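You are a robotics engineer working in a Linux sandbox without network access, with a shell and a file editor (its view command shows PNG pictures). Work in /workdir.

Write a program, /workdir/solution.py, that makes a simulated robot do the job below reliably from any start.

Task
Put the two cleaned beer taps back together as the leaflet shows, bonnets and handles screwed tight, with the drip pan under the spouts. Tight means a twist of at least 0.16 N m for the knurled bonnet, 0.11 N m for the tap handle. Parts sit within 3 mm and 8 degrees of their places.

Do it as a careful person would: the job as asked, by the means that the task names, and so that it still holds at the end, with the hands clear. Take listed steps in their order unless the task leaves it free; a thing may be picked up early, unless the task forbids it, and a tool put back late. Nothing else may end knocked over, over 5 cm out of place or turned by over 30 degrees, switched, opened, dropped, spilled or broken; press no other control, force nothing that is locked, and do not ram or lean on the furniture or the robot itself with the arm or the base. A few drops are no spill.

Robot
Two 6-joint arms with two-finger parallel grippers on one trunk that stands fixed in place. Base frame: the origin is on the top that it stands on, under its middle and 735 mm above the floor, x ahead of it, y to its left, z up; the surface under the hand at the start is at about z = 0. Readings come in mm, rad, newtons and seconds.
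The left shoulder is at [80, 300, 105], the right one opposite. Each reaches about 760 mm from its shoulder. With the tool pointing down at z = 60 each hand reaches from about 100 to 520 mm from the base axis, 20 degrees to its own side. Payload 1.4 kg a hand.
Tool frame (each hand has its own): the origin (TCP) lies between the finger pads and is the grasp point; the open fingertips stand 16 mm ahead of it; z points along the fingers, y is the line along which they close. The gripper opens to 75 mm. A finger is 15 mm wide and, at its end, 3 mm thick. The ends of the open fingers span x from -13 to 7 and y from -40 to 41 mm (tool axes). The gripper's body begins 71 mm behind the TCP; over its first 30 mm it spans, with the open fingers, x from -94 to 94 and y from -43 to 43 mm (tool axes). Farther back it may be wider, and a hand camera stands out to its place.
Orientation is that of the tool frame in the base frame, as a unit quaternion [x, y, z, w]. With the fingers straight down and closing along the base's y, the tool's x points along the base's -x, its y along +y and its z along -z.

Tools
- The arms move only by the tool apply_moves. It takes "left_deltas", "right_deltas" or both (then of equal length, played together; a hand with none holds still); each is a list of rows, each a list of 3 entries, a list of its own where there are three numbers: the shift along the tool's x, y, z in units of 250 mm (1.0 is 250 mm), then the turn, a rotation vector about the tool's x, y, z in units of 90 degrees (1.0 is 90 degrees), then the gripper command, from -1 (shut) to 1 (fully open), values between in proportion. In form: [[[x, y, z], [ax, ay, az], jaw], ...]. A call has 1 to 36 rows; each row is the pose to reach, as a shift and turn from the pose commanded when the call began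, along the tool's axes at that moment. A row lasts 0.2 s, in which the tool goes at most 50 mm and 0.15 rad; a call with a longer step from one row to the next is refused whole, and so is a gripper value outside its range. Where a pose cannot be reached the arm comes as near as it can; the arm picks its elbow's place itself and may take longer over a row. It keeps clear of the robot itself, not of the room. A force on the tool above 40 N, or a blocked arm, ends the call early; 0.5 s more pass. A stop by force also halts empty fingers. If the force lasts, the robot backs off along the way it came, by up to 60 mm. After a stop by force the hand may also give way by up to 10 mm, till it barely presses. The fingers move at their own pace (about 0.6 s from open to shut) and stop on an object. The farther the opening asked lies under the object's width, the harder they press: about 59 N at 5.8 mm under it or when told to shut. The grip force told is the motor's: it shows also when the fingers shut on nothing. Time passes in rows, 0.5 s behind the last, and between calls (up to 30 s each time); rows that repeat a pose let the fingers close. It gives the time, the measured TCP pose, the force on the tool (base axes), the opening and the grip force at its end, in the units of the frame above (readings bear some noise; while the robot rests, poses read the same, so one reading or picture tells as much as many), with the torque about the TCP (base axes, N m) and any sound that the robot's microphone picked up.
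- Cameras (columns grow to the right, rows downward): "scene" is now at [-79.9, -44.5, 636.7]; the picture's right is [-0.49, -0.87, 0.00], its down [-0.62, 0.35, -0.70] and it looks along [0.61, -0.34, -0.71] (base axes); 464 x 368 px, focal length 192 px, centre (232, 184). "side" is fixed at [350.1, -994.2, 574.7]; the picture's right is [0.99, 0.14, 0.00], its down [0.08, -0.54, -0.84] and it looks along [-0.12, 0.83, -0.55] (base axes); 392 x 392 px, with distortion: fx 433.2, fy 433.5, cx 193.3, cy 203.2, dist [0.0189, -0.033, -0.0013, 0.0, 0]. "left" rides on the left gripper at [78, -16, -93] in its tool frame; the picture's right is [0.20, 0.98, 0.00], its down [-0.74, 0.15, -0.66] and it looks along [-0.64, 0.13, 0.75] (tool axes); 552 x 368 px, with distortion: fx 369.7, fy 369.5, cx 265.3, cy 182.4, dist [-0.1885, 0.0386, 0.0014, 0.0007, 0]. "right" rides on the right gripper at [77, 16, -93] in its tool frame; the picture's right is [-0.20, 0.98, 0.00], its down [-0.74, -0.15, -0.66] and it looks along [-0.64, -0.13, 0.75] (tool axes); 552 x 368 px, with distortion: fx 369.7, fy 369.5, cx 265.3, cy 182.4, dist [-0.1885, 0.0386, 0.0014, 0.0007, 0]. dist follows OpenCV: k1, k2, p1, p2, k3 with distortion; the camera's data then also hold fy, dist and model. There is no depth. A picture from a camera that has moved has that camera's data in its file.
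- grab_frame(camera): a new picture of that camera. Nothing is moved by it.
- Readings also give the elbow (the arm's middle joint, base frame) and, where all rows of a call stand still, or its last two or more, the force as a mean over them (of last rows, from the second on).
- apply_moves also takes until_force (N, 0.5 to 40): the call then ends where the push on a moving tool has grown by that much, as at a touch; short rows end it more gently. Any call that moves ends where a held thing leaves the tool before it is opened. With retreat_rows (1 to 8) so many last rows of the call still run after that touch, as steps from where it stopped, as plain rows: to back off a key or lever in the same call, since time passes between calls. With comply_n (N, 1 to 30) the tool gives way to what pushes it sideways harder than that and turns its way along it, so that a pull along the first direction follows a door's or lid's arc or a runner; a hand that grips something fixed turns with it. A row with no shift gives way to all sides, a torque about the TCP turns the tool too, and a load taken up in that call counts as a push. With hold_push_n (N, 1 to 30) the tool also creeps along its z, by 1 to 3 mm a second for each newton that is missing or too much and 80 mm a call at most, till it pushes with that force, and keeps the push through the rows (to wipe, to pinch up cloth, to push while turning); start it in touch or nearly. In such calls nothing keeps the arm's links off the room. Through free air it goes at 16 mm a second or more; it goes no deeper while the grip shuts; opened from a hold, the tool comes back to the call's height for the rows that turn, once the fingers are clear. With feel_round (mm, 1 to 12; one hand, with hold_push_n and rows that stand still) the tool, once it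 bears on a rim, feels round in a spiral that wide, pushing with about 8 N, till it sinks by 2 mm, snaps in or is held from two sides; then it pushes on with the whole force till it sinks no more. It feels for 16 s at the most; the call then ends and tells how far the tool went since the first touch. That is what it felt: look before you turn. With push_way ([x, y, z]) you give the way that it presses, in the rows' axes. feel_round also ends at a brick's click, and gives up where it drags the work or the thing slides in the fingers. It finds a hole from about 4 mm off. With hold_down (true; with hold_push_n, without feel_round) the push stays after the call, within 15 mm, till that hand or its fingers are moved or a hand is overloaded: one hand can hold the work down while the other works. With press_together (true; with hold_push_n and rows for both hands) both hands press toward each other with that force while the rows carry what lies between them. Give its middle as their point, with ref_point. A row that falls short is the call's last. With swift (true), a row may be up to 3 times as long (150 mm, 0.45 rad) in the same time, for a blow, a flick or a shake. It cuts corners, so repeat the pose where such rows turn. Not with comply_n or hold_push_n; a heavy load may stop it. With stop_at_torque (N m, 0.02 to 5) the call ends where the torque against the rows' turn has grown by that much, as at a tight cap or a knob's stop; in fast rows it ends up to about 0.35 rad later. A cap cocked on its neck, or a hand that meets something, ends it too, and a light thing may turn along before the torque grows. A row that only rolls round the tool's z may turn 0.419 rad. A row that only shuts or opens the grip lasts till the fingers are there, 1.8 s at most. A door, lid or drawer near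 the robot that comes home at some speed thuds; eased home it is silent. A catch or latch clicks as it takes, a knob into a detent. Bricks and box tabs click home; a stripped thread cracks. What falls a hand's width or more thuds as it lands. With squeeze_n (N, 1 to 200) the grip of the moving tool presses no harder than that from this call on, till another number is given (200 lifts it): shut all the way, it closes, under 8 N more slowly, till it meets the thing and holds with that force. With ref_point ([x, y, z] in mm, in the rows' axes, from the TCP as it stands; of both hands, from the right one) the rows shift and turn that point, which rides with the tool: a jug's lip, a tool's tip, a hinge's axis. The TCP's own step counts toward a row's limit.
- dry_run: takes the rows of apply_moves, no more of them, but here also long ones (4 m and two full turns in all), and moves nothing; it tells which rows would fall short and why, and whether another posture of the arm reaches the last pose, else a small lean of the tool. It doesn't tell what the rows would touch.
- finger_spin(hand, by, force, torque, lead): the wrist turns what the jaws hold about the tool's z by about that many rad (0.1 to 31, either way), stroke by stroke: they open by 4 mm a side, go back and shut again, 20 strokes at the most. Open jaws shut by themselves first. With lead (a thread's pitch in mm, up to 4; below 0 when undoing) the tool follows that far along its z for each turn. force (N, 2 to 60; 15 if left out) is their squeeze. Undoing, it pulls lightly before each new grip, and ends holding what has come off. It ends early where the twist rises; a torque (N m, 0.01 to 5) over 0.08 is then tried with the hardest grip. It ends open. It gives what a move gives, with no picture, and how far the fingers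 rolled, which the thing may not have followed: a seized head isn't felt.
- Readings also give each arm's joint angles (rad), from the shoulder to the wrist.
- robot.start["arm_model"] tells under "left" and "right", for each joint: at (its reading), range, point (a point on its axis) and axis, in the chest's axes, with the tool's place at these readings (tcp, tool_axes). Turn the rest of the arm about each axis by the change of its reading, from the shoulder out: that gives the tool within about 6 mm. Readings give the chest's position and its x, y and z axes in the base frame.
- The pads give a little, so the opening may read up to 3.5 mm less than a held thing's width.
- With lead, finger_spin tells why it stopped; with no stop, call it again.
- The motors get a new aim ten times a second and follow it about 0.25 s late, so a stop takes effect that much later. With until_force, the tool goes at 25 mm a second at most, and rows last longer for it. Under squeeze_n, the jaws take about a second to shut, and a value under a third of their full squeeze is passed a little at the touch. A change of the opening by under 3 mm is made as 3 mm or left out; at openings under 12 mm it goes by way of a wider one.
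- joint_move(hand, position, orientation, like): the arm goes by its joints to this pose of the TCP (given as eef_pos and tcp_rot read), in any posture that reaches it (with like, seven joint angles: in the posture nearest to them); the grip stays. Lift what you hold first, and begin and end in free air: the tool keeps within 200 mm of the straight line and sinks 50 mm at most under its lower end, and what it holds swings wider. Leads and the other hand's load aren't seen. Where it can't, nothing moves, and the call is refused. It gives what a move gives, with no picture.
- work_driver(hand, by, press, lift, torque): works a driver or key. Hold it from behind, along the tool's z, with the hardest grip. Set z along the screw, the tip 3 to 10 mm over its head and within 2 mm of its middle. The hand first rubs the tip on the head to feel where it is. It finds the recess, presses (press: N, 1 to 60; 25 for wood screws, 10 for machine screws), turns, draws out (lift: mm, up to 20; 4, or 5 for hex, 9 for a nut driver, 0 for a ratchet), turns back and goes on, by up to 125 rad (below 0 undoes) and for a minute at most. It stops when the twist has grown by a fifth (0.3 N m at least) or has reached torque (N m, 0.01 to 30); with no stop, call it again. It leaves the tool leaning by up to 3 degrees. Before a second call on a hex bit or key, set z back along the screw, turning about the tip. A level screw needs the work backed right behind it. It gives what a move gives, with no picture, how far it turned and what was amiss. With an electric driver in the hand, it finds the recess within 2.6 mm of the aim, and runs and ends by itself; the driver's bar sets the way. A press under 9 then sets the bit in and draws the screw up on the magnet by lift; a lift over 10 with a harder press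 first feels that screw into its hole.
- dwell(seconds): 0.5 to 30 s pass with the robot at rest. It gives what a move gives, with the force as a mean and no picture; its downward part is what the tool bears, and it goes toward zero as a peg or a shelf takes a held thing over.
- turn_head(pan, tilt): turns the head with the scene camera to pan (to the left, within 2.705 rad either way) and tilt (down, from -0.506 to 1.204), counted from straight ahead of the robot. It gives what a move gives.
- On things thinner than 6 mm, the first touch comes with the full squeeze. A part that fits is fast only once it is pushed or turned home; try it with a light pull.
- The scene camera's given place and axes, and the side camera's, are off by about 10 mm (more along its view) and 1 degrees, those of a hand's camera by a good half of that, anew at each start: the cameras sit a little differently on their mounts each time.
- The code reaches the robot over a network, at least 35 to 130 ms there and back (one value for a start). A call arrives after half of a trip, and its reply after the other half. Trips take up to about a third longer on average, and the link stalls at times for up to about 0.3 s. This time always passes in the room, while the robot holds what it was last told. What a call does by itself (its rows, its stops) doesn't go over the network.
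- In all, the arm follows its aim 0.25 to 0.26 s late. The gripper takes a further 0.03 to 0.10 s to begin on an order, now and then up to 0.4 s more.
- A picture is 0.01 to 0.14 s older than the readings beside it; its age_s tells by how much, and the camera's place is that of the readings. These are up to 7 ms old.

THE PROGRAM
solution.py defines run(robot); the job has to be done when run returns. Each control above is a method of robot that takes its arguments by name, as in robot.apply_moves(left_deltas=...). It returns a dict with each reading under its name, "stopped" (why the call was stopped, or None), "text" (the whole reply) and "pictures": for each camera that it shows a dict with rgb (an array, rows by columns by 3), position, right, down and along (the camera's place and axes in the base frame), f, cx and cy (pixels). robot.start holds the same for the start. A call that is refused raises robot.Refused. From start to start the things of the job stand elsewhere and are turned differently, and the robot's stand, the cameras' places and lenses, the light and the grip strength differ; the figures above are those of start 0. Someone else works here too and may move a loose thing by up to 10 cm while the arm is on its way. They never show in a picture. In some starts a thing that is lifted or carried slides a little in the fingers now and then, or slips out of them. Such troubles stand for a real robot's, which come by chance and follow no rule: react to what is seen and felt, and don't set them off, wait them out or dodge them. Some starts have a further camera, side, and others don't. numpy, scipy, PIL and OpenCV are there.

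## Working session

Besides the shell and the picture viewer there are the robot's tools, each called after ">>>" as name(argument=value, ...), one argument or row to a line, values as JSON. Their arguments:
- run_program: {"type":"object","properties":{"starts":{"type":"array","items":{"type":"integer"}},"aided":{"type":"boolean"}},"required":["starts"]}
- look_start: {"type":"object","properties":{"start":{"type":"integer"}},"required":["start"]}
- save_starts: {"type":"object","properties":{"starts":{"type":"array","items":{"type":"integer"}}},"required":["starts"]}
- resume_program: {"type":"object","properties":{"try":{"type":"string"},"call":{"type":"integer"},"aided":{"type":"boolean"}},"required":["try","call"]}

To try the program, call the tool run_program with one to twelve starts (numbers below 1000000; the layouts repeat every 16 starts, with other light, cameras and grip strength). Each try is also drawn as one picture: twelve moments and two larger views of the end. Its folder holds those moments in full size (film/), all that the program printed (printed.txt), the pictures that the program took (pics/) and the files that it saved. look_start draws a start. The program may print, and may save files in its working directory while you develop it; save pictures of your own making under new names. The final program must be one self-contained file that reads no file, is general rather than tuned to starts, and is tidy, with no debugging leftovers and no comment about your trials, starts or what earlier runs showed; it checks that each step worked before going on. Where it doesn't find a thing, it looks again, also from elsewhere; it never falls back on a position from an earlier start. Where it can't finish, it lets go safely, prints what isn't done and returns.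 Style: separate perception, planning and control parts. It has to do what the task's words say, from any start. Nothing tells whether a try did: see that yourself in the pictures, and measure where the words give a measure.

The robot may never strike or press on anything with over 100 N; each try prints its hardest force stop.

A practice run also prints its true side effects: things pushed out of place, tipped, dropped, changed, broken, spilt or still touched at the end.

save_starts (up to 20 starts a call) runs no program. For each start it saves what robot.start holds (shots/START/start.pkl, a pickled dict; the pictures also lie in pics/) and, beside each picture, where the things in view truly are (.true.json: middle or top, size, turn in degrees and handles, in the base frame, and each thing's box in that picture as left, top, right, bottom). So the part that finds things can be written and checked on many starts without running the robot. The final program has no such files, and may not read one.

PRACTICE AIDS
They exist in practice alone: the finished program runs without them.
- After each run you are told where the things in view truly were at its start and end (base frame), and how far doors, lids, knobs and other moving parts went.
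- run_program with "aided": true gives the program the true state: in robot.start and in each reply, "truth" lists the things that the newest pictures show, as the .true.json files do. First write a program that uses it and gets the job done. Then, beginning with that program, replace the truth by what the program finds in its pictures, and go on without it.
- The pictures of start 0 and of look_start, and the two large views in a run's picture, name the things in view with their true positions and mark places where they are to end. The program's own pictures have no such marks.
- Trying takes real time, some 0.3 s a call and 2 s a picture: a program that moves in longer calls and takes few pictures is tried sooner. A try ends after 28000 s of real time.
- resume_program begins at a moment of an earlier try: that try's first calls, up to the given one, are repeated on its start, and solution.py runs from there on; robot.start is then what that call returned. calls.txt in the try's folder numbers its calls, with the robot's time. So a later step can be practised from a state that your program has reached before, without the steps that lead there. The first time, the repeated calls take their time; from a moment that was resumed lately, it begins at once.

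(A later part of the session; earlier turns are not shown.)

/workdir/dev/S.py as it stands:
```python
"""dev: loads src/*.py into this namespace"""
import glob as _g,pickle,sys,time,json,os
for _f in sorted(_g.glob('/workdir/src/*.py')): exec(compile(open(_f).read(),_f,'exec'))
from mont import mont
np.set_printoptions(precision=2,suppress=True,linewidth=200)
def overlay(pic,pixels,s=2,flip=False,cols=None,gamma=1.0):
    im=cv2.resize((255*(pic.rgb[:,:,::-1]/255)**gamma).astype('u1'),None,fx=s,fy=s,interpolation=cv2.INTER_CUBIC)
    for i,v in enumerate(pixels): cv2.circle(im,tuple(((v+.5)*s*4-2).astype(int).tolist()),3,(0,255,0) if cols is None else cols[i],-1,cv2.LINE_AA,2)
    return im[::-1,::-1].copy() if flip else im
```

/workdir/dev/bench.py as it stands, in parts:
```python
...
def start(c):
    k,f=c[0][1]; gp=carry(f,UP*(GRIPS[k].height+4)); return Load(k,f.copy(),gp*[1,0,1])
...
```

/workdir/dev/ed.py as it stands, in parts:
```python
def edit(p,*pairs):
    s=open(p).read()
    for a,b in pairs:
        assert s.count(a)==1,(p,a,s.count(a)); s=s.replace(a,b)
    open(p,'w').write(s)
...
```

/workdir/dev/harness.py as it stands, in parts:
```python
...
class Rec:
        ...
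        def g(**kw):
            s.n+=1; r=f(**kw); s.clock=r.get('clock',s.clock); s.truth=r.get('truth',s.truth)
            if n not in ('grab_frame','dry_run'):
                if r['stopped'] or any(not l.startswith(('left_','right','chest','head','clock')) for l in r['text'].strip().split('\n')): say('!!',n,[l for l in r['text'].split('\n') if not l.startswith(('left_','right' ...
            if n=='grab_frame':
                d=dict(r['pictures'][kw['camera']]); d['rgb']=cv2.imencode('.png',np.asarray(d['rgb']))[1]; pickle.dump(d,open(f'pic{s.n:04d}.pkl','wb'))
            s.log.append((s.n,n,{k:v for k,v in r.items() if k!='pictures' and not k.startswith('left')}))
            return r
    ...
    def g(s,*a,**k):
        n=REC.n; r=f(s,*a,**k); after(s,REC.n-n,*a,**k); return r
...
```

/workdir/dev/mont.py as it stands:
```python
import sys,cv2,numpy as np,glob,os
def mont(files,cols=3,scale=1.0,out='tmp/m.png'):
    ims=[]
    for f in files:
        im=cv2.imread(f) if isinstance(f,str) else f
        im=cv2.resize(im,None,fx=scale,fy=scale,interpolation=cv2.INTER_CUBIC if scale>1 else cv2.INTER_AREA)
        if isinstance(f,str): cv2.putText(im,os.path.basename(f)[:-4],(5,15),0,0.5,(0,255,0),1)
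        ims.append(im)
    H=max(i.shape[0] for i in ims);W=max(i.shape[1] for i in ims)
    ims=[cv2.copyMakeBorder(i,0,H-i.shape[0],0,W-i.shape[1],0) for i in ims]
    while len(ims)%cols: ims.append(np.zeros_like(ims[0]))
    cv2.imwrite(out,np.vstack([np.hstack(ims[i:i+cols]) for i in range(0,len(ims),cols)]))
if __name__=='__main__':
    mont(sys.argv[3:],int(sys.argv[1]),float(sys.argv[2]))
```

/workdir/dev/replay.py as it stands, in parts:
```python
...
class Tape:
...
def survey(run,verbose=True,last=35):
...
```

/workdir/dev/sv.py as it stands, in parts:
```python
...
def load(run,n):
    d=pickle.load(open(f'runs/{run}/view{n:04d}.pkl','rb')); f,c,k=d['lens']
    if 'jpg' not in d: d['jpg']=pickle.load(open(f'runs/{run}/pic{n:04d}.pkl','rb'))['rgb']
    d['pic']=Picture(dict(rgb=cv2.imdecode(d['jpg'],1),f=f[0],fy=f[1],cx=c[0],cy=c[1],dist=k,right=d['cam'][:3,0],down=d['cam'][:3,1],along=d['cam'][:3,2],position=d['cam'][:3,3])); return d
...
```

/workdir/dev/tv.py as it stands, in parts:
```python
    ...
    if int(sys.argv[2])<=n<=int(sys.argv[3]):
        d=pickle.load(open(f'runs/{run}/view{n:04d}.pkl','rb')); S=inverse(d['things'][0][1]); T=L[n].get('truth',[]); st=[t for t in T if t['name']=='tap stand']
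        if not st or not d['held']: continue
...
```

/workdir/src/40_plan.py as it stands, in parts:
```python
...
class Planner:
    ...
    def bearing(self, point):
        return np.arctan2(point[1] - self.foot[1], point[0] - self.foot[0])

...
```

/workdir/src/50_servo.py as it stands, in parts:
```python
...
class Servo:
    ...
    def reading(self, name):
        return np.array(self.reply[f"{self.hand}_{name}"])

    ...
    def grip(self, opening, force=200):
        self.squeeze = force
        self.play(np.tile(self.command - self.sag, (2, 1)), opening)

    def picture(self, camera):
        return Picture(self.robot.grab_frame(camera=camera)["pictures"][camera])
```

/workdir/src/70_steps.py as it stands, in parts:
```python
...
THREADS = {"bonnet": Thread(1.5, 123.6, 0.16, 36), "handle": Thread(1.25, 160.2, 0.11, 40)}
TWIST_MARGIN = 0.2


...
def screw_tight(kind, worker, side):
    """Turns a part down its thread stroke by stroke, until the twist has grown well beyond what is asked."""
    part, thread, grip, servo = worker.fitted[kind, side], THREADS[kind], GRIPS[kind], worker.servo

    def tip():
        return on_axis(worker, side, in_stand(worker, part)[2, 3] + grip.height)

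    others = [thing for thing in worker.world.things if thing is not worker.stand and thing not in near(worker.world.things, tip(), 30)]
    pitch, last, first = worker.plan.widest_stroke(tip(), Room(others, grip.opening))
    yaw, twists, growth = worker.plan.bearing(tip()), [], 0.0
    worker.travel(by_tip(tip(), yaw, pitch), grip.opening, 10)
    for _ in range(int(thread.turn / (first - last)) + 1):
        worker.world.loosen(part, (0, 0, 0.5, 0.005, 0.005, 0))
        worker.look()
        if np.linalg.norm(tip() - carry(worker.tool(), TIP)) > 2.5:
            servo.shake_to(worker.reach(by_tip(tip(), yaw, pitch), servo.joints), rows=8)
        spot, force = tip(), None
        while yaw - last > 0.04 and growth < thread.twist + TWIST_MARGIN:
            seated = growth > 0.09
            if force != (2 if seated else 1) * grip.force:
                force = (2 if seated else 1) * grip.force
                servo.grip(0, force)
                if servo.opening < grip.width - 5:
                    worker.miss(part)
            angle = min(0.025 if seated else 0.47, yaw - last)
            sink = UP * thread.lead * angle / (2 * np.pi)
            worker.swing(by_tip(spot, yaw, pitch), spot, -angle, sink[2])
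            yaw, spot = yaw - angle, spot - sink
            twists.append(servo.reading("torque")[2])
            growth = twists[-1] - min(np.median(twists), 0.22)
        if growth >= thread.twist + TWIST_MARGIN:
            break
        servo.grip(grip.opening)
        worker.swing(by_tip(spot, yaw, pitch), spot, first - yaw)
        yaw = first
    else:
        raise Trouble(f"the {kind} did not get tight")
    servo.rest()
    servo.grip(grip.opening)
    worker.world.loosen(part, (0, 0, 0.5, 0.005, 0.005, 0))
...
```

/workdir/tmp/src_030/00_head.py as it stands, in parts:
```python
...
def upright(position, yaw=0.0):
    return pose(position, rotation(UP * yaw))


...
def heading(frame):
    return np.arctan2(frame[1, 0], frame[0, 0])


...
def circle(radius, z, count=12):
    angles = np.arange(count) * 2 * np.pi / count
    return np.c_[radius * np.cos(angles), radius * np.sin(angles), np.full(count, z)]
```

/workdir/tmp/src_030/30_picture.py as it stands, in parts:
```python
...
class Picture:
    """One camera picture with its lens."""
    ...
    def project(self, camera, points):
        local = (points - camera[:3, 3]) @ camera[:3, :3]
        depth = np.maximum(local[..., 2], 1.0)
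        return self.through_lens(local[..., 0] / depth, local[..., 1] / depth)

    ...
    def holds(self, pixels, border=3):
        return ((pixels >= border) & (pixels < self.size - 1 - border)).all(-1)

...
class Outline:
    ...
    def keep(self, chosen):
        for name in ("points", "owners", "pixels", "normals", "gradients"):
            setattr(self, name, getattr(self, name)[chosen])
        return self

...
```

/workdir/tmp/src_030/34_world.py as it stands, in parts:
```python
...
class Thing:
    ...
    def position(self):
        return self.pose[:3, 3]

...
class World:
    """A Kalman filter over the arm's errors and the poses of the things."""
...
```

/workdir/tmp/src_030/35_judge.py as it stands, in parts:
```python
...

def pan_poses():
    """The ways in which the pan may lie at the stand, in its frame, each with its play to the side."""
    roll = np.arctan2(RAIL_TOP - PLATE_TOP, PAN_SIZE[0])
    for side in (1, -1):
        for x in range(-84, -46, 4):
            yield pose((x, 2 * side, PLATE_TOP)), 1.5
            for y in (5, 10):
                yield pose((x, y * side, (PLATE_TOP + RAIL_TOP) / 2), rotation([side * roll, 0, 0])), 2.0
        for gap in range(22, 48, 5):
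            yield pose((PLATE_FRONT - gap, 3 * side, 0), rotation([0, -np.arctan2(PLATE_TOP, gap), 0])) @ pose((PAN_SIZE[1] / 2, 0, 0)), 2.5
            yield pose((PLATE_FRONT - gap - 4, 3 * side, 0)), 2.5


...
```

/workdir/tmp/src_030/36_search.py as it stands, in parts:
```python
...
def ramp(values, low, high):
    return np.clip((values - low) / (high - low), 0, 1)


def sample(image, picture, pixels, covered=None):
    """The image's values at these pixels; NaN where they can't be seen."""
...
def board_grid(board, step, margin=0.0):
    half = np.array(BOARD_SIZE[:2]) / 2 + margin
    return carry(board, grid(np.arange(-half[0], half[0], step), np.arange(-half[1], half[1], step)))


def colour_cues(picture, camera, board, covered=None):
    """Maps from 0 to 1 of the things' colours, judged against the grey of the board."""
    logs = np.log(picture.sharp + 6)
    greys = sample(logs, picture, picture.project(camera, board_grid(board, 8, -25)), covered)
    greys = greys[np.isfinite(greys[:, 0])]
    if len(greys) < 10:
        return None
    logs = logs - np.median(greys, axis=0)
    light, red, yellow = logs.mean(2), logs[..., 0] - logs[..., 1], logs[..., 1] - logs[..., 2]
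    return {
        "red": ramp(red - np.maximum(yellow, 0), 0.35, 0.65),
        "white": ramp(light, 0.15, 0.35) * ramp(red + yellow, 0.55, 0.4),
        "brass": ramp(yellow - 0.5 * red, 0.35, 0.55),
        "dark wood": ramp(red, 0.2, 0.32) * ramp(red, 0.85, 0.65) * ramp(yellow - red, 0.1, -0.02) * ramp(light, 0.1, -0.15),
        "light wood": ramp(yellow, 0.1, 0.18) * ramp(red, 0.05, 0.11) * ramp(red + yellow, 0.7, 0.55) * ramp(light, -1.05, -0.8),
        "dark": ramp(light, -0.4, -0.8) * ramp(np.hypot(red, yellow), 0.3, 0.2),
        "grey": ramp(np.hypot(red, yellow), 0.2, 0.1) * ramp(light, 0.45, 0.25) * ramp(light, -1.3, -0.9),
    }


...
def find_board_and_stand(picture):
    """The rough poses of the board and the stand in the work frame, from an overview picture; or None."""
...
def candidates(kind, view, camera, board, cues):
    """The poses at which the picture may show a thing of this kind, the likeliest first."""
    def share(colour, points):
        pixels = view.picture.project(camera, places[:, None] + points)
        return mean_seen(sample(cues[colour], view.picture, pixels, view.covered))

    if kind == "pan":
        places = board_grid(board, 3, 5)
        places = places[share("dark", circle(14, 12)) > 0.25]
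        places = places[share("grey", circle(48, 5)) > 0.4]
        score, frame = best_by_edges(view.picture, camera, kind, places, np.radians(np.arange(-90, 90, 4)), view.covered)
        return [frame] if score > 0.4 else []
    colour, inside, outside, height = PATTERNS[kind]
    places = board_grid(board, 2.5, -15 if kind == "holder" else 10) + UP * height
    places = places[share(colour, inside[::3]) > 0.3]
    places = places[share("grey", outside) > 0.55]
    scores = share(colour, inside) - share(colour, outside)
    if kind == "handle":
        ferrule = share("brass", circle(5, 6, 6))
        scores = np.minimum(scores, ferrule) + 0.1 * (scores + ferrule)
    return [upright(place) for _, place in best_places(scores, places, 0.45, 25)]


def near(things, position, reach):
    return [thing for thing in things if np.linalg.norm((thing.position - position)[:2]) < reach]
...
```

```bash
cd /workdir && cat src/30_picture.py src/32_fingers.py dev/replay.py
```

```text
# ======================================================================================
# Perception: pictures and edges
# ======================================================================================

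class Picture:
    """One camera picture with its lens."""

    def __init__(self, data):
        self.rgb = np.asarray(data["rgb"], np.float32)
        self.sharp = cv2.GaussianBlur(self.rgb, (0, 0), 0.6)
        self.size = np.array(self.rgb.shape[1::-1])
        self.focal = np.array([data["f"], data.get("fy", data["f"])])
        self.centre = np.array([data["cx"], data["cy"]])
        self.distortion = np.asarray(data.get("dist", np.zeros(5)), float)
        axes = np.array([data["right"], data["down"], data["along"]]).T
        self.told_pose = pose(data["position"], Rotation.from_matrix(axes).as_matrix())
        self._edge_maps = None

    def project(self, camera, points):
        local = (points - camera[:3, 3]) @ camera[:3, :3]
        depth = np.maximum(local[..., 2], 1.0)
        return self.through_lens(local[..., 0] / depth, local[..., 1] / depth)

    def through_lens(self, x, y):
        squared = np.minimum(x * x + y * y, 2.0)
        k1, k2, p1, p2, k3 = self.distortion
        scale = 1 + squared * (k1 + squared * (k2 + squared * k3))
        bent = np.stack([x * scale + 2 * p1 * x * y + p2 * (squared + 2 * x * x),
                         y * scale + 2 * p2 * x * y + p1 * (squared + 2 * y * y)], -1)
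        return bent * self.focal + self.centre

    def holds(self, pixels, border=3):
        return ((pixels >= border) & (pixels < self.size - 1 - border)).all(-1)

    def rays(self, camera, pixels):
        lens = np.array([[self.focal[0], 0, self.centre[0]], [0, self.focal[1], self.centre[1]], [0, 0, 1]])
        flat = cv2.undistortPoints(np.array(pixels, float).reshape(-1, 1, 2), lens, self.distortion).reshape(-1, 2)
        return np.c_[flat, np.ones(len(flat))] @ camera[:3, :3].T

    def edges_across(self, pixels, normals, reach):
        """Along each normal: the offsets at which the picture has an edge, and how clear each is (0 to 1)."""
        steps = np.arange(-reach - 1, reach + 1.01, 0.5)
        profiles = 0
        for side in (-1, 0, 1):
            spots = (pixels + side * normals[:, ::-1] * [-1, 1])[:, None] + steps[:, None] * normals[:, None]
            profiles = profiles + cv2.remap(self.sharp, spots.astype(np.float32), None, cv2.INTER_CUBIC, borderMode=cv2.BORDER_REPLICATE)
        slope = np.linalg.norm(profiles[:, 4:] - profiles[:, :-4], axis=2) / 6
        before, here, after = slope[:, :-2], slope[:, 1:-1], slope[:, 2:]
        peak = (here > before) & (here >= after) & (here > 2.0)
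        offsets = steps[3:-3] + 0.25 * (before - after) / np.where(peak, before - 2 * here + after, -np.inf)
        return offsets, peak * here / (here + 8)

    def edge_maps(self):
        """How clearly each pixel lies on an edge, for eight directions of the edge's normal."""
        if self._edge_maps is None:
            soft = cv2.GaussianBlur(self.rgb, (0, 0), 1.3)
            dx, dy = cv2.Sobel(soft, -1, 1, 0, scale=1 / 8), cv2.Sobel(soft, -1, 0, 1, scale=1 / 8)
            xx, xy, yy = (dx * dx).sum(2), (dx * dy).sum(2), (dy * dy).sum(2)
            slopes = np.array([np.sqrt(np.maximum(xx * c * c + 2 * xy * c * s + yy * s * s, 0))
                               for c, s in zip(np.cos(np.arange(8) * np.pi / 8), np.sin(np.arange(8) * np.pi / 8))], np.float32)
            clear = np.maximum(slopes - np.roll(slopes, 4, axis=0), 0)
            self._edge_maps = clear / (clear + 4)
        return self._edge_maps

    def edge_score(self, pixels, normals, covered=None):
        """The mean edge clarity under outlines (last axis: their points); unseen points count a little."""
        directions = np.round(np.arctan2(normals[..., 1], normals[..., 0]) / (np.pi / 8)).astype(int) % 8
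        seen = self.holds(pixels, 1)
        columns, rows = np.moveaxis(np.clip(pixels + 0.5, 0, self.size - 1).astype(int), -1, 0)
        if covered is not None:
            seen &= ~covered[rows, columns]
        return np.where(seen, self.edge_maps()[directions, rows, columns], 0.12).mean(-1)


class Outline:
    """Points on the visible edges of shapes, as a camera sees them."""

    def __init__(self, picture, camera, points, tangents, owners=None):
        self.points = points
        self.owners = np.zeros(len(points), int) if owners is None else owners
        self.pixels = picture.project(camera, points)
        slopes = np.stack([picture.project(camera, points + 0.01 * axis) - self.pixels for axis in np.eye(3)], -1) / 0.01
        along = unit(np.einsum("nij,nj->ni", slopes, tangents))
        self.normals = along[:, ::-1] * [1, -1]
        self.gradients = np.einsum("ni,nij->nj", self.normals, slopes)

    def __len__(self):
        return len(self.points)

    def keep(self, chosen):
        for name in ("points", "owners", "pixels", "normals", "gradients"):
            setattr(self, name, getattr(self, name)[chosen])
        return self

    def keep_seen(self, picture, covered=None):
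        self.keep(picture.holds(self.pixels))
        if covered is not None:
            self.keep(~covered[self.pixels[:, 1].astype(int), self.pixels[:, 0].astype(int)])
        return self

    def motion(self, pivot):
        """How far each edge point moves across itself, in pixels, per twist of its shape about the pivot."""
        return np.c_[self.gradients, cross(self.points - pivot, self.gradients)]


def nearest_edges(edges, expected, blur):
    """The edge near each expected offset, and the trust (0 to 1) that there is one."""
    offsets, clarity = edges
    weights = clarity * np.exp(-0.5 * ((offsets - expected[:, None]) / blur) ** 2)
    total = weights.sum(1)
    return (weights * offsets).sum(1) / np.maximum(total, 1e-12), total / (total + 0.15)


def clarity_near(picture, outline, play):
    """The mean edge clarity under the outline, at best if it may shift by this many pixels."""
    if len(outline) < 5:
        return 0.0
    steps = np.arange(-play, play + 0.1, 0.5)
    offsets, clarity = picture.edges_across(outline.pixels, outline.normals, 5)
    expected = (grid(steps, steps)[:, :2] @ outline.normals.T)[..., None]
    return np.minimum((clarity * np.exp(-0.5 * ((offsets - expected) / 0.7) ** 2)).sum(2), 1).mean(1).max()


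def fit_to_edges(outline_at, picture, covariance, blurs, start=None):
    """Finds the change of some parameters that lays an outline on the picture's edges.

    outline_at(change) gives the outline, its motion per parameter and each point's weight.
    Returns the change, its covariance, the last outline and the trust in each of its points.
    """
    change = np.zeros(len(covariance)) if start is None else start.copy()
    prior = information = np.linalg.inv(covariance)
    for blur in blurs:
        outline, motion, weights = outline_at(change)
        trust, step = np.zeros(len(outline)), np.zeros(len(change))
        if not len(outline):
            break
        edges = picture.edges_across(outline.pixels, outline.normals, int(2.5 * blur + 2))
        for _ in range(6):
            offsets, trust = nearest_edges(edges, motion @ step, blur)
            weighted = motion.T * (trust * weights / min(blur, 1.5) ** 2)
            information = prior + weighted @ motion
            step = np.linalg.solve(information, weighted @ offsets - prior @ change)
        change = change + step
    return change, np.linalg.inv(information), outline, trust


def search_edges(picture, outline, motion, weights, covariance, starts=150):
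    """The change of parameters, sought from many starts a few pixels apart, that lays an outline on the most edges."""
    values, vectors = np.linalg.eigh(covariance)
    root = vectors * np.sqrt(np.maximum(values, 0))
    _, sizes, ways = np.linalg.svd(motion @ root / np.sqrt(len(motion)), full_matrices=False)
    ways, sizes = root @ ways[sizes > 0.25].T, sizes[sizes > 0.25]
    basis, rows, reach = motion @ ways, np.arange(len(motion)), 20
    offsets, clarity = picture.edges_across(outline.pixels, outline.normals, reach + 0.5)
    steps = np.arange(-reach, reach + 0.1, 0.5)
    trials = np.random.default_rng(0).normal(size=(starts, len(sizes))) * np.minimum(1, 3.5 / sizes) * np.linspace(0, 1.4, starts)[:, None]
    products = (basis[:, :, None] * basis[:, None]).reshape(len(basis), -1)
    for blur in (2.0, 1.3, 0.8):
        kernel = np.exp(-0.5 * ((steps[:, None] - steps) / blur) ** 2)
        total = clarity @ kernel
        nearest, trust = (clarity * offsets) @ kernel / np.maximum(total, 1e-9), weights[:, None] * total / (total + 0.15)
        for _ in range(5):
            columns = np.clip(np.round((trials @ basis.T + reach) * 2).astype(int), 0, len(steps) - 1)
            trusted = trust[rows, columns]
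            information = (trusted @ products).reshape(starts, len(sizes), len(sizes)) + np.eye(len(sizes))
            trials = np.linalg.solve(information, ((trusted * nearest[rows, columns]) @ basis)[..., None])[..., 0]
    return ways @ trials[(np.minimum(total[rows, columns], 1) @ weights - 0.1 * (trials ** 2).sum(1)).argmax()]


def silhouette(picture, camera, hulls, grow=0):
    """The pixels covered by the convex hulls of these sets of points."""
    mask = np.zeros(picture.rgb.shape[:2], np.uint8)
    for points in hulls:
        local = carry(inverse(camera), points)
        hull = cv2.convexHull((local[:, :2] / np.maximum(local[:, 2:], 1)).astype(np.float32))[:, 0]
        border = np.linspace(hull, np.roll(hull, -1, axis=0), 40, axis=1).reshape(-1, 2)
        pixels = picture.through_lens(*np.clip(border, -1.3, 1.3).T)
        cv2.fillPoly(mask, [(pixels * 8).astype(np.int32)], 1, shift=3)
    if grow:
        mask = cv2.dilate(mask, cv2.getStructuringElement(cv2.MORPH_ELLIPSE, (2 * grow + 1, 2 * grow + 1)))
    return mask > 0


def finger_corners(opening, side):
    return (FINGER_CORNERS + [0, opening / 2, 0]) * [1, side, 1]


def finger_hulls(opening, sides=(1, -1)):
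    return [finger_corners(opening, side)[piece] for side in sides for piece in FINGER_PIECES] + [PALM.corners()]


def finger_outline(picture, mount, opening):
    points, tangents = [], []
    for side in (1, -1):
        corners = finger_corners(opening, side)
        for first, second in FINGER_EDGES:
            way = corners[second] - corners[first]
            count = max(3, int(np.linalg.norm(way) / 1.5))
            points.append(corners[first] + np.outer((np.arange(count) + 1) / (count + 1), way))
            tangents.append(np.tile(way, (count, 1)))
    outline = Outline(picture, mount, np.vstack(points), np.vstack(tangents))
    outline.keep(picture.holds(outline.pixels, 5))
    mask = silhouette(picture, mount, finger_hulls(opening))
    inside = [mask[tuple((outline.pixels + gap * outline.normals + 0.5).astype(int).T[::-1])] for gap in (-3, 3)]
    return outline.keep(inside[0] != inside[1])


def best_shift(picture, outline, reach, covered=None, rolls=(0.0,)):
    """How far each outline point moves across itself under the shift and roll that suit the picture best."""
    thinned = slice(None, None, max(1, len(outline) // 250))
    middle = outline.pixels.mean(0)
    sideways = (outline.pixels - middle)[:, ::-1] * [-1, 1]
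    steps = np.arange(-(reach // 2) * 2, reach + 1, 2)
    shifts = np.stack(np.meshgrid(steps, steps), -1).reshape(-1, 1, 2)
    scores = np.array([picture.edge_score((outline.pixels + roll * sideways)[thinned] + shifts, outline.normals[thinned], covered)
                       for roll in rolls])
    roll, shift = np.unravel_index(scores.argmax(), scores.shape)
    return ((shifts[shift] + rolls[roll] * sideways) * outline.normals).sum(1)


def change_for(offsets, motion, covariance):
    """The likeliest change of parameters that moves an outline by about these offsets."""
    weighted = motion.T * (10 / len(offsets))
    return np.linalg.solve(np.linalg.inv(covariance) + weighted @ motion, weighted @ offsets)


def fit_fingers(picture, opening, mount, covariance, depth=None):
    """Refines the camera's pose in the tool frame; with a depth, starts from a wide search that much nearer."""
    def outline_at(change):
        camera = nudged(mount, change)
        outline = finger_outline(picture, camera, opening)
        return outline, -outline.motion(camera[:3, 3]), np.full(len(outline), 0.5)

    start, blurs = np.zeros(6), (2.5, 1.5, 0.8)
    if depth is not None:
        start[:3], blurs = depth * mount[:3, 2], (6, 4) + blurs
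        for reach in (40, 12):
            outline, motion, _ = outline_at(start)
            start += change_for(best_shift(picture, outline, reach, rolls=(-0.03, 0, 0.03)), motion, covariance)
    change, covariance, _, trust = fit_to_edges(outline_at, picture, covariance, blurs, start)
    return trust.mean(), nudged(mount, change), covariance


def find_mount(shots, told_mount):
    """The hand camera's true pose in the tool frame, from (picture, opening) pairs; None if the fingers don't show."""
    covariance = np.diag([7.0] * 3 + [0.01] * 3) ** 2
    fits = [fit_fingers(*shots[0], told_mount, covariance, depth) for depth in range(-18, 19, 6)]
    match, mount, covariance = max(fits, key=lambda fit: fit[0])
    for shot in shots[1:]:
        match, mount, covariance = fit_fingers(*shot, mount, covariance)
    return mount if match > 0.6 else None


"""offline replay of a run's readings and pictures"""
from S import *
import os
class Tape:
    def __init__(s,run):
        s.run=run; s.log=pickle.load(open(f'runs/{run}/log.pkl','rb'))
        p=f'runs/{run}/start.pkl'; s.start=pickle.load(open(p if os.path.exists(p) else f'shots/{run.split("start")[1]}/start.pkl','rb'))
        s.Refused=Exception; s.i=0
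    def pic(s,n,cam='right'):
        p=f'runs/{s.run}/pic{n:04d}.pkl'
        if os.path.exists(p):
            d=pickle.load(open(p,'rb')); d['rgb']=cv2.imdecode(d['rgb'],1); return d
        import glob
        k=[m for m,name,_ in s.log if name=='grab_frame'].index(n); b=sorted(glob.glob(f'runs/{s.run}/pics/*_{cam}.png'))[k+1][:-4]; d=json.load(open(b+'.json')); d['rgb']=cv2.imread(b+'.png')[:,:,::-1]; return d
    def grab_frame(s,camera): return {'pictures':{camera:s.pic(s.n,camera)}}
    def frames(s,w,last=10**9):
        for n,name,r in s.log:
            if n>last: return
            s.n=n
            if name=='grab_frame': yield n
            elif 'right_eef_pos' in r: w.servo._take(r)
def survey(run,verbose=True,last=35):
    t=Tape(run); w=Worker(t); shots=[]; k=0; out=[]
    for n in t.frames(w,last):
        if len(shots)<3:
            shots.append((w.servo.picture('right'),w.servo.opening))
            if len(shots)==3: w.arm.mount=find_mount(shots,w.told_mount)
            continue
        t0=time.time(); b=w.tool(); v=w.look(); t1=time.time()
        if 0<k<14: discover(w.world,v,w.board,PARTS)
        k+=1; out.append(w.stand.match if w.stand.seen>60 else np.nan)
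        if verbose: print(n,f'{t1-t0:.2f}',(twist_between(b,w.tool())*[1,1,1,1e3,1e3,1e3]).round(1),w.stand.seen,' '.join(f'{x.kind[:2]}{x.match*100:.0f}' for x in w.world.things if x.seen>=10))
    return w,out
if __name__=='__main__':
    for run in sys.argv[2:]:
        w,out=survey(run,last=int(sys.argv[1]))
        print({k:(w.arm.errors[s]*np.where(w.arm.spread[s]<.1,1e3,1)).round(1).tolist() for k,s in w.arm.slot.items()})
```

```bash
cd /workdir && export PYTHONPATH=$PYTHONPATH:dev && cat > dev/light.py <<'E'
"""board level in the start pictures, and whether the overview works"""
from S import *
import glob,re
from multiprocessing import Pool
def one(p):
    st=pickle.load(open(p,'rb')); n=int(re.findall(r'(\d+)/start',p)[0])
    sc=Picture(st['pictures']['scene']); found=find_board_and_stand(sc)
    board=upright((350,-260,9)); out=[]
    for cam in('scene','right'):
        pic=Picture(st['pictures'][cam]); g=sample(pic.sharp,pic,pic.project(pic.told_pose,board_grid(board,6,-25))); g=g[np.isfinite(g[:,0])]
        out.append(np.median(g,0).round().astype(int).tolist() if len(g)>5 else [0,0,0])
    noise=np.median(np.abs(pic.rgb-cv2.GaussianBlur(pic.rgb,(0,0),1.5)))
    return n,out,round(float(noise),2),int(pic.rgb.mean()),found and (found[1][:2,3].round().tolist(),round(np.degrees(heading(found[1]))))
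P={int(re.findall(r'(\d+)/start',p)[0]):p for p in sorted(glob.glob('runs/0[23]*_start*/start.pkl'),reverse=True)+glob.glob('shots/*/start.pkl') if 'scene' in pickle.load(open(p,'rb')).get('pictures',{}) and pickle.load(open(p,'rb')).get('clock',0)==0}
lo=int(sys.argv[1]) if len(sys.argv)>1 else 0
with Pool(2) as pool: R=pool.map(one,[p for n,p in P.items() if n>=lo])
R.sort(key=lambda r:np.mean(r[1][1]))
print(len(R),' '.join(f'{r[0]}:{np.mean(r[1][1]):.0f}' for r in R))
print('scene',' '.join(f'{r[0]}:{np.mean(r[1][0]):.0f}' for r in (lambda s:s[:5]+s[-5:])(sorted(R,key=lambda r:np.mean(r[1][0])))))
print('tint',[(r[0],r[1][1]) for r in (lambda s:s[:4]+s[-4:])(sorted(R,key=lambda r:(r[1][1][0]+1)/(r[1][1][2]+1)))])
print('noise',[(r[0],r[2]) for r in (lambda s:s[:4]+s[-4:])(sorted(R,key=lambda r:r[2]))])
print('bad overview',[(r[0],r[4]) for r in R if not r[4] or np.hypot(r[4][0][0]-379,r[4][0][1]+262)>30 or abs(r[4][1])>6])
E
python dev/light.py
```

```text
81 3:60 8:64 88:67 47:68 67:68 70:70 63:71 35:71 66:72 45:72 82:72 65:74 40:74 19:75 85:75 97:75 78:76 54:77 84:77 22:78 4:78 89:78 61:79 31:79 6:79 0:79 96:79 18:81 93:81 49:81 90:81 100:82 32:83 101:83 13:83 102:84 15:84 87:84 76:85 46:85 30:86 24:86 73:86 9:87 98:87 39:87 17:87 33:88 62:88 60:89 36:89 2:89 59:89 28:90 92:90 29:90 1:90 56:92 52:92 95:92 81:93 68:93 80:94 34:95 64:95 16:96 50:97 77:97 72:100 14:100 27:101 7:101 20:101 74:103 91:104 83:104 43:105 11:109 55:110 99:113 51:182
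scene 8:116 28:120 88:123 93:123 33:125 60:169 99:175 81:177 74:177 14:179
tint [(62, [87, 91, 87]), (83, [107, 105, 100]), (51, [190, 183, 174]), (85, [78, 76, 71]), (93, [93, 81, 69]), (89, [88, 81, 65]), (14, [115, 101, 84]), (13, [96, 83, 70])]
noise [(88, 0.6), (102, 0.6), (3, 0.61), (96, 0.61), (61, 1.58), (54, 1.65), (80, 1.72), (63, 1.81)]
bad overview [(100, ([415.0, -273.0], 1)), (73, ([409.0, -254.0], 2))]
```

```bash
cd /workdir && export PYTHONPATH=$PYTHONPATH:dev && cat dev/mont.py; python - <<'E'
from replay import *
import glob
ims=[]
for run,ns in (('031_start51',(15,17,19,29,31,43,45,47,59)),('031_start55',(15,17,19,29,31)),('031_start63',(15,17,19,31))):
    t=Tape(run)
    for n in ns:
        v=pickle.load(open(f'runs/{run}/view{n:04d}.pkl','rb')); pic=Picture(t.pic(n))
        last=pickle.load(open(f'runs/{run}/view0035.pkl','rb'))
        seals=[p[:3,3] for k,p in last['things'] if k=='seal']
        for s in seals:
            px=pic.project(v['cam'],s+[0,65*np.sign(s[1]+260),3])
            if pic.holds(px,2):
                im=cv2.getRectSubPix(pic.rgb[:,:,::-1].astype('u1'),(56,56),tuple(px.tolist())); im=cv2.resize(im[::-1,::-1],None,fx=3,fy=3,interpolation=cv2.INTER_CUBIC); cv2.putText(im,str(n),(2,14),0,.5,(255,0,0)); ims.append(im)
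while len(ims)%6: ims.append(0*ims[0])
cv2.imwrite('tmp/m.png',np.vstack([np.hstack(ims[i:i+6]) for i in range(0,len(ims),6)]))
for cam in('scene','right','left','side'):
    a=[]
    for p in glob.glob('shots/*/start.pkl')+glob.glob('runs/031*/start.pkl'):
        st=pickle.load(open(p,'rb'))
        if cam in st['pictures']: a.append((int(np.mean(st['pictures'][cam]['rgb'])),p.split('/')[1]))
    a.sort(); print(cam,a[:3],a[-4:])
for s in (73,100): print([(t['name'],t['centre']) for t in json.load(open(f'shots/{s}/pics/000_scene.true.json')) if 'stand' in t['name']] if isinstance(json.load(open(f'shots/{s}/pics/000_scene.true.json')),list) else open(f'shots/{s}/pics/000_scene.true.json').read()[:0])
E
```

```text
import sys,cv2,numpy as np,glob,os
def mont(files,cols=3,scale=1.0,out='tmp/m.png'):
    ims=[]
    for f in files:
        im=cv2.imread(f) if isinstance(f,str) else f
        im=cv2.resize(im,None,fx=scale,fy=scale,interpolation=cv2.INTER_CUBIC if scale>1 else cv2.INTER_AREA)
        if isinstance(f,str): cv2.putText(im,os.path.basename(f)[:-4],(5,15),0,0.5,(0,255,0),1)
        ims.append(im)
    H=max(i.shape[0] for i in ims);W=max(i.shape[1] for i in ims)
    ims=[cv2.copyMakeBorder(i,0,H-i.shape[0],0,W-i.shape[1],0) for i in ims]
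    while len(ims)%cols: ims.append(np.zeros_like(ims[0]))
    cv2.imwrite(out,np.vstack([np.hstack(ims[i:i+cols]) for i in range(0,len(ims),cols)]))
if __name__=='__main__':
    mont(sys.argv[3:],int(sys.argv[1]),float(sys.argv[2]))
scene [(64, '65'), (70, '031_start54'), (72, '80')] [(100, '81'), (100, '99'), (102, '68'), (104, '14')]
right [(63, '3'), (66, '88'), (69, '8')] [(101, '95'), (101, '99'), (102, '77'), (168, '031_start51')]
left [(49, '031_start54'), (54, '98'), (56, '100')] [(79, '99'), (83, '0'), (86, '74'), (91, '95')]
side [(69, '3'), (70, '102'), (70, '76')] [(103, '91'), (108, '99'), (110, '95'), (123, '77')]
```

View /workdir/tmp/m.png

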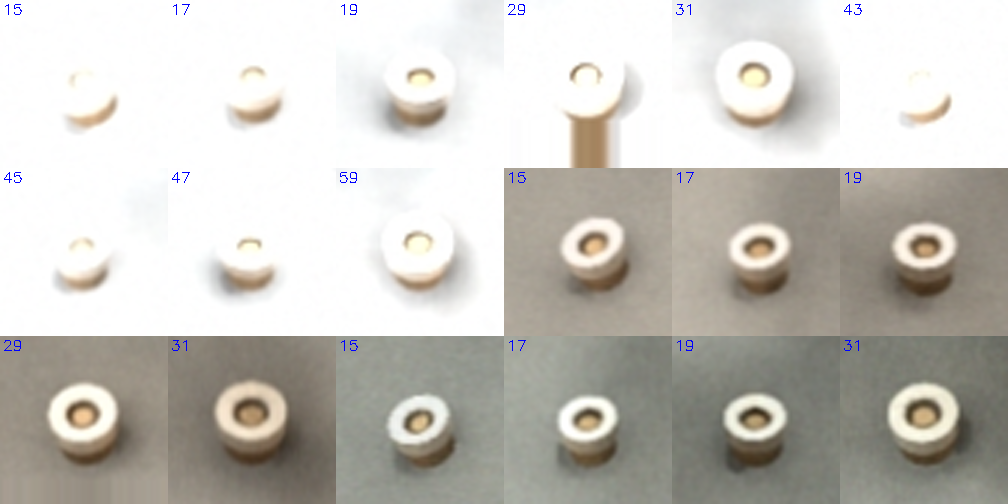

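```bash
cd /workdir && export PYTHONPATH=$PYTHONPATH:dev && python - <<'E'
from ed import *
edit('src/36_search.py',
('''        "white": ramp(light, 0.15, 0.35) * ramp(red + yellow, 0.55, 0.4),
''','''        "white": np.maximum(ramp(light, 0.15, 0.35) * ramp(red + yellow, 0.55, 0.4), ramp(picture.sharp.min(2), 215, 240)),
        "cream": ramp(yellow, 0.04, 0.12),
'''),
('''        scores = np.minimum(scores, ferrule) + 0.1 * (scores + ferrule)
''','''        scores = np.minimum(scores, ferrule) + 0.1 * (scores + ferrule)
    if kind == "ring":
        # In an overexposed picture the board is as white as a ring, which then shows by the pin in its hole.
        scores = np.maximum(scores, share(colour, inside) * share(colour, outside) * share("cream", circle(2, 4, 6)))
'''))
edit('src/35_judge.py',
('''def pan_poses():''','''class TwistGauge:
    """Judges a thread by how far the torque readings, in N m, have grown over those of its first free turn."""

    def __init__(self, least):
        self.least, self.readings = least, []
        self.seated = self.tight = False

    def add(self, reading):
        """Tight is well beyond the least twist; just beyond it will do once the fingers have slipped round for long."""
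        self.readings.append(reading)
        growths = np.array(self.readings) - min(np.median(self.readings[:12]), 0.18)
        self.seated = growths[-1] > 0.09 or (self.seated and growths[-4:].mean() > 0.05)
        self.tight = growths.max() > self.least + (0.03 if (growths > 0.09).sum() > 30 else 0.16)


def pan_poses():'''))
edit('src/70_steps.py',
('''TWIST_MARGIN = 0.2
''','''TIGHTENING_GRIP = 55
'''),
('''    yaw, twists, growth = worker.plan.bearing(tip()), [], 0.0
''','''    yaw, gauge = worker.plan.bearing(tip()), TwistGauge(thread.twist)
'''),
('''        while yaw - last > 0.04 and growth < thread.twist + TWIST_MARGIN:
            seated = growth > 0.09
            if force != (2 if seated else 1) * grip.force:
                force = (2 if seated else 1) * grip.force
''','''        while yaw - last > 0.04 and not gauge.tight:
            if force != (TIGHTENING_GRIP if gauge.seated else grip.force):
                force = TIGHTENING_GRIP if gauge.seated else grip.force
'''),
('min(0.025 if seated else 0.47','min(0.025 if gauge.seated else 0.47'),
('''            twists.append(servo.reading("torque")[2])
            growth = twists[-1] - min(np.median(twists), 0.22)
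        if growth >= thread.twist + TWIST_MARGIN:
''','''            gauge.add(servo.reading("torque")[2])
        if gauge.tight:
'''))
E
sed -i 's/if t.kind in(.holder.,.lever.) or t.sightings<4/if t.kind in("ring",) or t.sightings<2/' dev/h3.py; python dev/h3.py 031_start51 031_start55 031_start63 031_start54
```

```text
031_start51  n=12
031_start55 rin-33:6 rin-484:6 rin-110:1 n=15
031_start63 rin-34:4 rin-484:5 n=14
031_start54 rin-39:5 rin-490:6 n=14
```

```bash
cd /workdir && export PYTHONPATH=$PYTHONPATH:dev && python - <<'E'
from ed import *
edit('src/36_search.py',
('''        scores = np.maximum(scores, share(colour, inside) * share(colour, outside) * share("cream", circle(2, 4, 6)))
''','''        scores += share(colour, outside) * share("cream", circle(2, 4, 6))
'''))
E
cat > dev/r1.py <<'E'
import replay,S
from replay import *
_c=S.candidates
def cand(kind,view,camera,board,cues):
    r=_c(kind,view,camera,board,cues)
    if kind=='ring': print('cand',[f[:2,3].round().tolist() for f in r])
    return r
S.candidates=cand
_o=World.observe
def obs(s,view,things=None):
    _o(s,view,things)
    for t in (things or s.things):
        if t.kind=='ring' and t.seen: print('   ','new' if things else 'old',t.position.round(1),round(t.match,2),t.seen)
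World.observe=obs
survey(sys.argv[1],False)
E
python dev/r1.py 031_start51
```

```text
cand [[469.0, -217.0], [344.0, -97.0], [470.0, -295.0], [352.0, -415.0]]
    new [ 468.9 -217.5    8. ] 0.43 27
    new [337.  -97.6   5.4] 0.52 33
    new [ 470.3 -294.9    8. ] 0.36 25
    new [ 343.8 -417.     3.9] 0.54 33
cand [[469.0, -225.0], [470.0, -300.0], [342.0, -110.0], [468.0, -162.0]]
    new [ 469. -225.    8.] 0.39 29
    new [ 470.4 -299.9    8. ] 0.34 23
    new [ 342.  -109.7    8. ] 0.41 32
    new [ 468.  -162.5    8. ] 0.44 23
cand [[468.0, -312.0], [468.0, -172.0], [347.0, -97.0], [263.0, -44.0]]
    new [ 468.1 -312.5    8. ] 0.4 22
    new [ 468.1 -172.5    8. ] 0.38 22
    new [346.8 -97.1   8. ] 0.46 31
    new [263.3 -43.5   8. ] 0.43 33
cand [[468.0, -182.0], [263.0, -41.0], [342.0, -107.0], [373.0, 1.0]]
    new [ 468.3 -182.5    8. ] 0.3 15
    new [264.6 -34.9   9.7] 0.53 33
    new [ 340.5 -102.4    9.4] 0.6 31
    new [369.   -1.6   2.5] 0.85 3
cand [[271.0, -31.0], [466.0, -193.0], [194.0, -62.0], [274.0, -98.0]]
    new [264.7 -33.4   3.2] 0.63 35
    new [ 466.  -192.5    8. ] 0.34 20
    new [193.7 -62.2   8. ] 0.41 40
    new [272.5 -94.5   3.1] 0.78 27
cand [[347.0, -97.0], [373.0, -2.0], [274.0, -96.0], [325.0, 0.0]]
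    new [367.8  -1.6   3.3] 0.85 3
    new [272.7 -94.3   2. ] 0.75 27
    new [325.1   0.1   8. ] 0.15 31
cand [[468.0, -317.0], [468.0, -170.0], [270.0, -273.0], [263.0, -44.0]]
    new [ 468.2 -317.5    8. ] 0.28 24
    new [ 468.1 -170.     8. ] 0.36 22
    new [ 269.9 -273.4    8. ] 0.38 43
    new [263.3 -43.5   8. ] 0.42 34
cand [[469.0, -210.0], [469.0, -345.0], [335.0, -420.0], [369.0, -517.0]]
    new [ 468.8 -210.     8. ] 0.3 21
    new [ 468.6 -345.     8. ] 0.4 30
    new [ 334.9 -419.8    8. ] 0.49 32
    new [ 367.1 -513.4    3.5] 0.85 3
cand [[468.0, -325.0], [355.0, -409.0], [436.0, -478.0], [372.0, -524.0]]
    new [ 468.3 -325.     8. ] 0.24 25
    new [ 346.3 -410.3    3.7] 0.56 33
    new [ 436.  -478.1    8. ] 0.28 26
    new [ 371.8 -524.2    8. ] 0.36 27
cand [[469.0, -340.0], [433.0, -573.0], [438.0, -476.0], [360.0, -419.0]]
    new [ 468.6 -340.     8. ] 0.35 25
    new [ 433.4 -563.4    1.3] 0.24 7
    new [ 438.4 -475.5    8. ] 0.32 18
    new [ 352.5 -422.6    2.9] 0.59 22
cand [[274.0, -483.0], [360.0, -434.0], [468.0, -325.0], [352.0, -407.0]]
    new [ 271.2 -481.     6.6] 0.51 38
    new [ 353.2 -422.     0.9] 0.5 34
    new [ 468.3 -325.     8. ] 0.29 23
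    new [ 352.2 -407.     8. ] 0.49 35
cand [[274.0, -483.0], [466.0, -200.0], [436.0, -478.0], [285.0, -433.0]]
    new [ 273.9 -478.5    5.5] 0.5 35
    new [ 466.1 -200.     8. ] 0.45 29
    new [ 436.  -478.1    8. ] 0.28 19
    new [ 276.4 -421.4   -3. ] 0.81 13
cand [[466.0, -198.0], [465.0, -283.0], [266.0, -471.0], [469.0, -347.0]]
    new [ 466.1 -197.5    8. ] 0.33 20
    new [ 465.1 -282.5    8. ] 0.33 21
    new [ 270.6 -476.3   10.5] 0.52 35
    new [ 468.7 -347.5    8. ] 0.47 25
```

```bash
cd /workdir && export PYTHONPATH=$PYTHONPATH:dev && python - <<'E'
from replay import *
run='031_start51'; t=Tape(run); ims=[]
for n in (17,19,29,31,33,59):
    pic=Picture(t.pic(n)); v=pickle.load(open(f'runs/{run}/view{n:04d}.pkl','rb'))
    g=sample(pic.sharp,pic,pic.project(v['cam'],board_grid(upright((342,-255,0)),6,-25))); g=g[np.isfinite(g[:,0])]
    print(n,np.percentile(g[:,1],[25,50,75]),(pic.rgb.min(2)>245).mean().round(2))
    x=-57*np.log(1-pic.rgb/258); ims.append(np.clip(x,0,255).astype('u1')[::-1,::-1,::-1].copy())
mont(ims,3,0.7)
E
```

```text
17 [254.08 254.72 254.89] 0.39
19 [244.82 254.4  254.86] 0.35
29 [200.7  250.22 254.72] 0.14
31 [189.83 246.16 254.69] 0.25
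33 [188.72 231.33 254.01] 0.19
59 [201.21 251.01 254.75] 0.23
```

View /workdir/tmp/m.png

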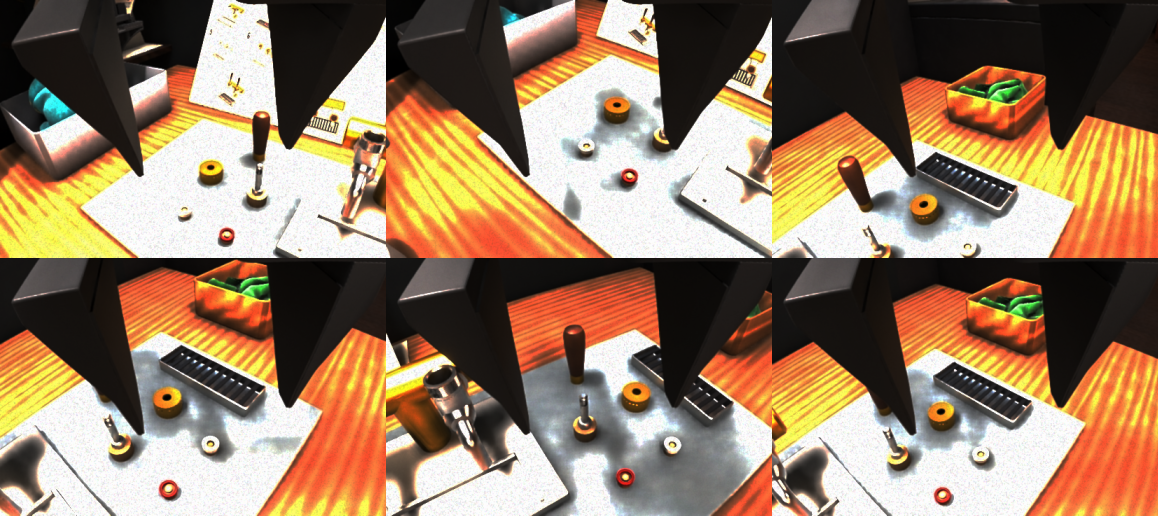

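```bash
cd /workdir && export PYTHONPATH=$PYTHONPATH:dev && python - <<'E'
from ed import *
edit('src/36_search.py',
('''        "white": np.maximum(ramp(light, 0.15, 0.35) * ramp(red + yellow, 0.55, 0.4), ramp(picture.sharp.min(2), 215, 240)),
''','''        "white": np.maximum(ramp(light, 0.15, 0.35) * ramp(red + yellow, 0.55, 0.4), ramp(picture.sharp.min(2), 222, 242)),
'''),
('''        scores += share(colour, outside) * share("cream", circle(2, 4, 6))
''','''        scores = np.maximum(scores, ramp(share(colour, inside), 0.75, 1) * share("cream", circle(2, 4.5, 6)))
'''))
edit('src/30_picture.py',
('''        self.size = np.array(self.rgb.shape[1::-1])
''','''        self.burnt_out = cv2.erode(self.sharp.min(2), cv2.getStructuringElement(cv2.MORPH_ELLIPSE, (5, 5))) > 242
        self.size = np.array(self.rgb.shape[1::-1])
'''),
('''        self.keep(picture.holds(self.pixels))
        if covered is not None:
            self.keep(~covered[self.pixels[:, 1].astype(int), self.pixels[:, 0].astype(int)])
        return self
''','''        columns, rows = self.keep(picture.holds(self.pixels)).pixels.astype(int).T
        return self.keep(~(picture.burnt_out if covered is None else picture.burnt_out | covered)[rows, columns])
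'''))
E
python dev/r1.py 031_start51
```

```text
cand [[469.0, -217.0], [344.0, -97.0], [470.0, -295.0], [272.0, -233.0]]
    new [ 471.5 -223.4   10.6] 0.53 18
    new [334.2 -98.2  -1.6] 0.59 27
    new [ 470.3 -298.2    8.2] 0.55 16
    new [ 272.4 -237.3    7.6] 0.59 23
cand [[467.0, -222.0], [468.0, -297.0], [465.0, -155.0], [469.0, -370.0]]
    new [ 466.5 -222.5    8. ] 0.37 19
    new [ 468.9 -295.8    9.6] 0.61 12
    new [ 465.3 -155.     8. ] 0.43 10
    new [ 470.3 -370.6    9.9] 0.55 9
cand [[465.0, -165.0], [465.0, -295.0], [464.0, -58.0], [261.0, -44.0]]
    new [ 465.5 -165.     8. ] 0.41 11
    new [ 464.1 -299.     8.6] 0.57 12
    new [462.7 -55.8   8.4] 0.57 13
    new [260.5 -48.2   4.6] 0.72 6
cand [[466.0, -180.0], [268.0, -28.0], [465.0, -145.0], [464.0, -58.0]]
    new [ 465.8 -180.     8. ] 0.42 11
    new [266.5 -30.4   4.1] 0.65 24
    new [ 465.1 -145.     8. ] 0.43 12
    new [463.6 -57.5   8. ] 0.39 12
cand [[268.0, -28.0], [194.0, -60.0], [463.0, -185.0], [194.0, -95.0]]
    new [267.9 -29.7   6.6] 0.7 28
    new [193.6 -59.7   8. ] 0.46 39
    new [ 463.7 -184.3    8.6] 0.49 9
    new [193.  -83.4  13.2] 0.56 32
cand [[323.0, 0.0], [433.0, -28.0], [196.0, 80.0], [379.0, -62.0]]
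    new [322.7  -0.9   7.2] 0.55 10
    new [425.2 -26.2   0.9] 0.5 18
    new [194.5  80.7   8.3] 0.5 6
    new [381.4 -65.3   9.2] 0.46 8
    old [267.5 -30.4   8. ] 0.52 15
cand [[465.0, -163.0], [270.0, -273.0], [466.0, -315.0], [467.0, -390.0]]
    new [ 465.5 -162.5    8. ] 0.42 10
    new [ 270.1 -272.7    8. ] 0.66 11
    new [ 464.  -317.3    8.3] 0.56 14
    new [ 467.4 -390.8    9. ] 0.49 8
cand [[469.0, -197.0], [469.0, -340.0], [436.0, -476.0], [382.0, -517.0]]
    new [ 469.4 -197.3    8.8] 0.56 10
    new [ 466.7 -339.9    8.1] 0.61 12
    new [ 435.9 -475.6    8. ] 0.39 15
    new [ 381.6 -516.5    8. ] 0.42 18
cand [[468.0, -320.0], [347.0, -522.0], [441.0, -478.0], [379.0, -522.0]]
    new [ 469.4 -320.8    9.3] 0.48 8
    new [ 346.  -521.5    8.9] 0.55 12
    new [ 441. -478.    8.] 0.41 10
    new [ 379.2 -521.6    8. ] 0.49 15
cand [[468.0, -335.0], [435.0, -573.0], [436.0, -478.0], [203.0, -597.0]]
    new [ 469.5 -335.5    9.3] 0.62 7
    new [ 435.1 -573.1    8. ] 0.42 10
    new [ 436.  -478.1    8. ] 0.32 10
    new [ 202.3 -597.3    8.3] 0.56 14
cand [[273.0, -481.0], [466.0, -320.0], [319.0, -505.0], [469.0, -345.0]]
    new [ 272.6 -479.3   12.3] 0.66 37
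    new [ 465.  -320.3    8.3] 0.63 9
    new [ 318.9 -505.1    8. ] 0.47 23
    new [ 469.7 -345.1    9.1] 0.54 8
cand [[273.0, -481.0], [436.0, -476.0], [285.0, -433.0], [376.0, -474.0]]
    new [ 273.2 -480.2    4.5] 0.66 31
    new [ 435.9 -475.6    8. ] 0.31 15
    new [ 285.2 -433.2    8. ] 0.28 28
    new [ 375.9 -474.1    8. ] 0.5 11
cand [[466.0, -195.0], [465.0, -280.0], [469.0, -345.0], [438.0, -588.0]]
    new [ 466.  -192.1    9.3] 0.65 7
    new [ 465. -280.    8.] 0.47 17
    new [ 467.3 -342.3    7. ] 0.57 14
    new [ 437.9 -588.1    8. ] 0.39 13
```

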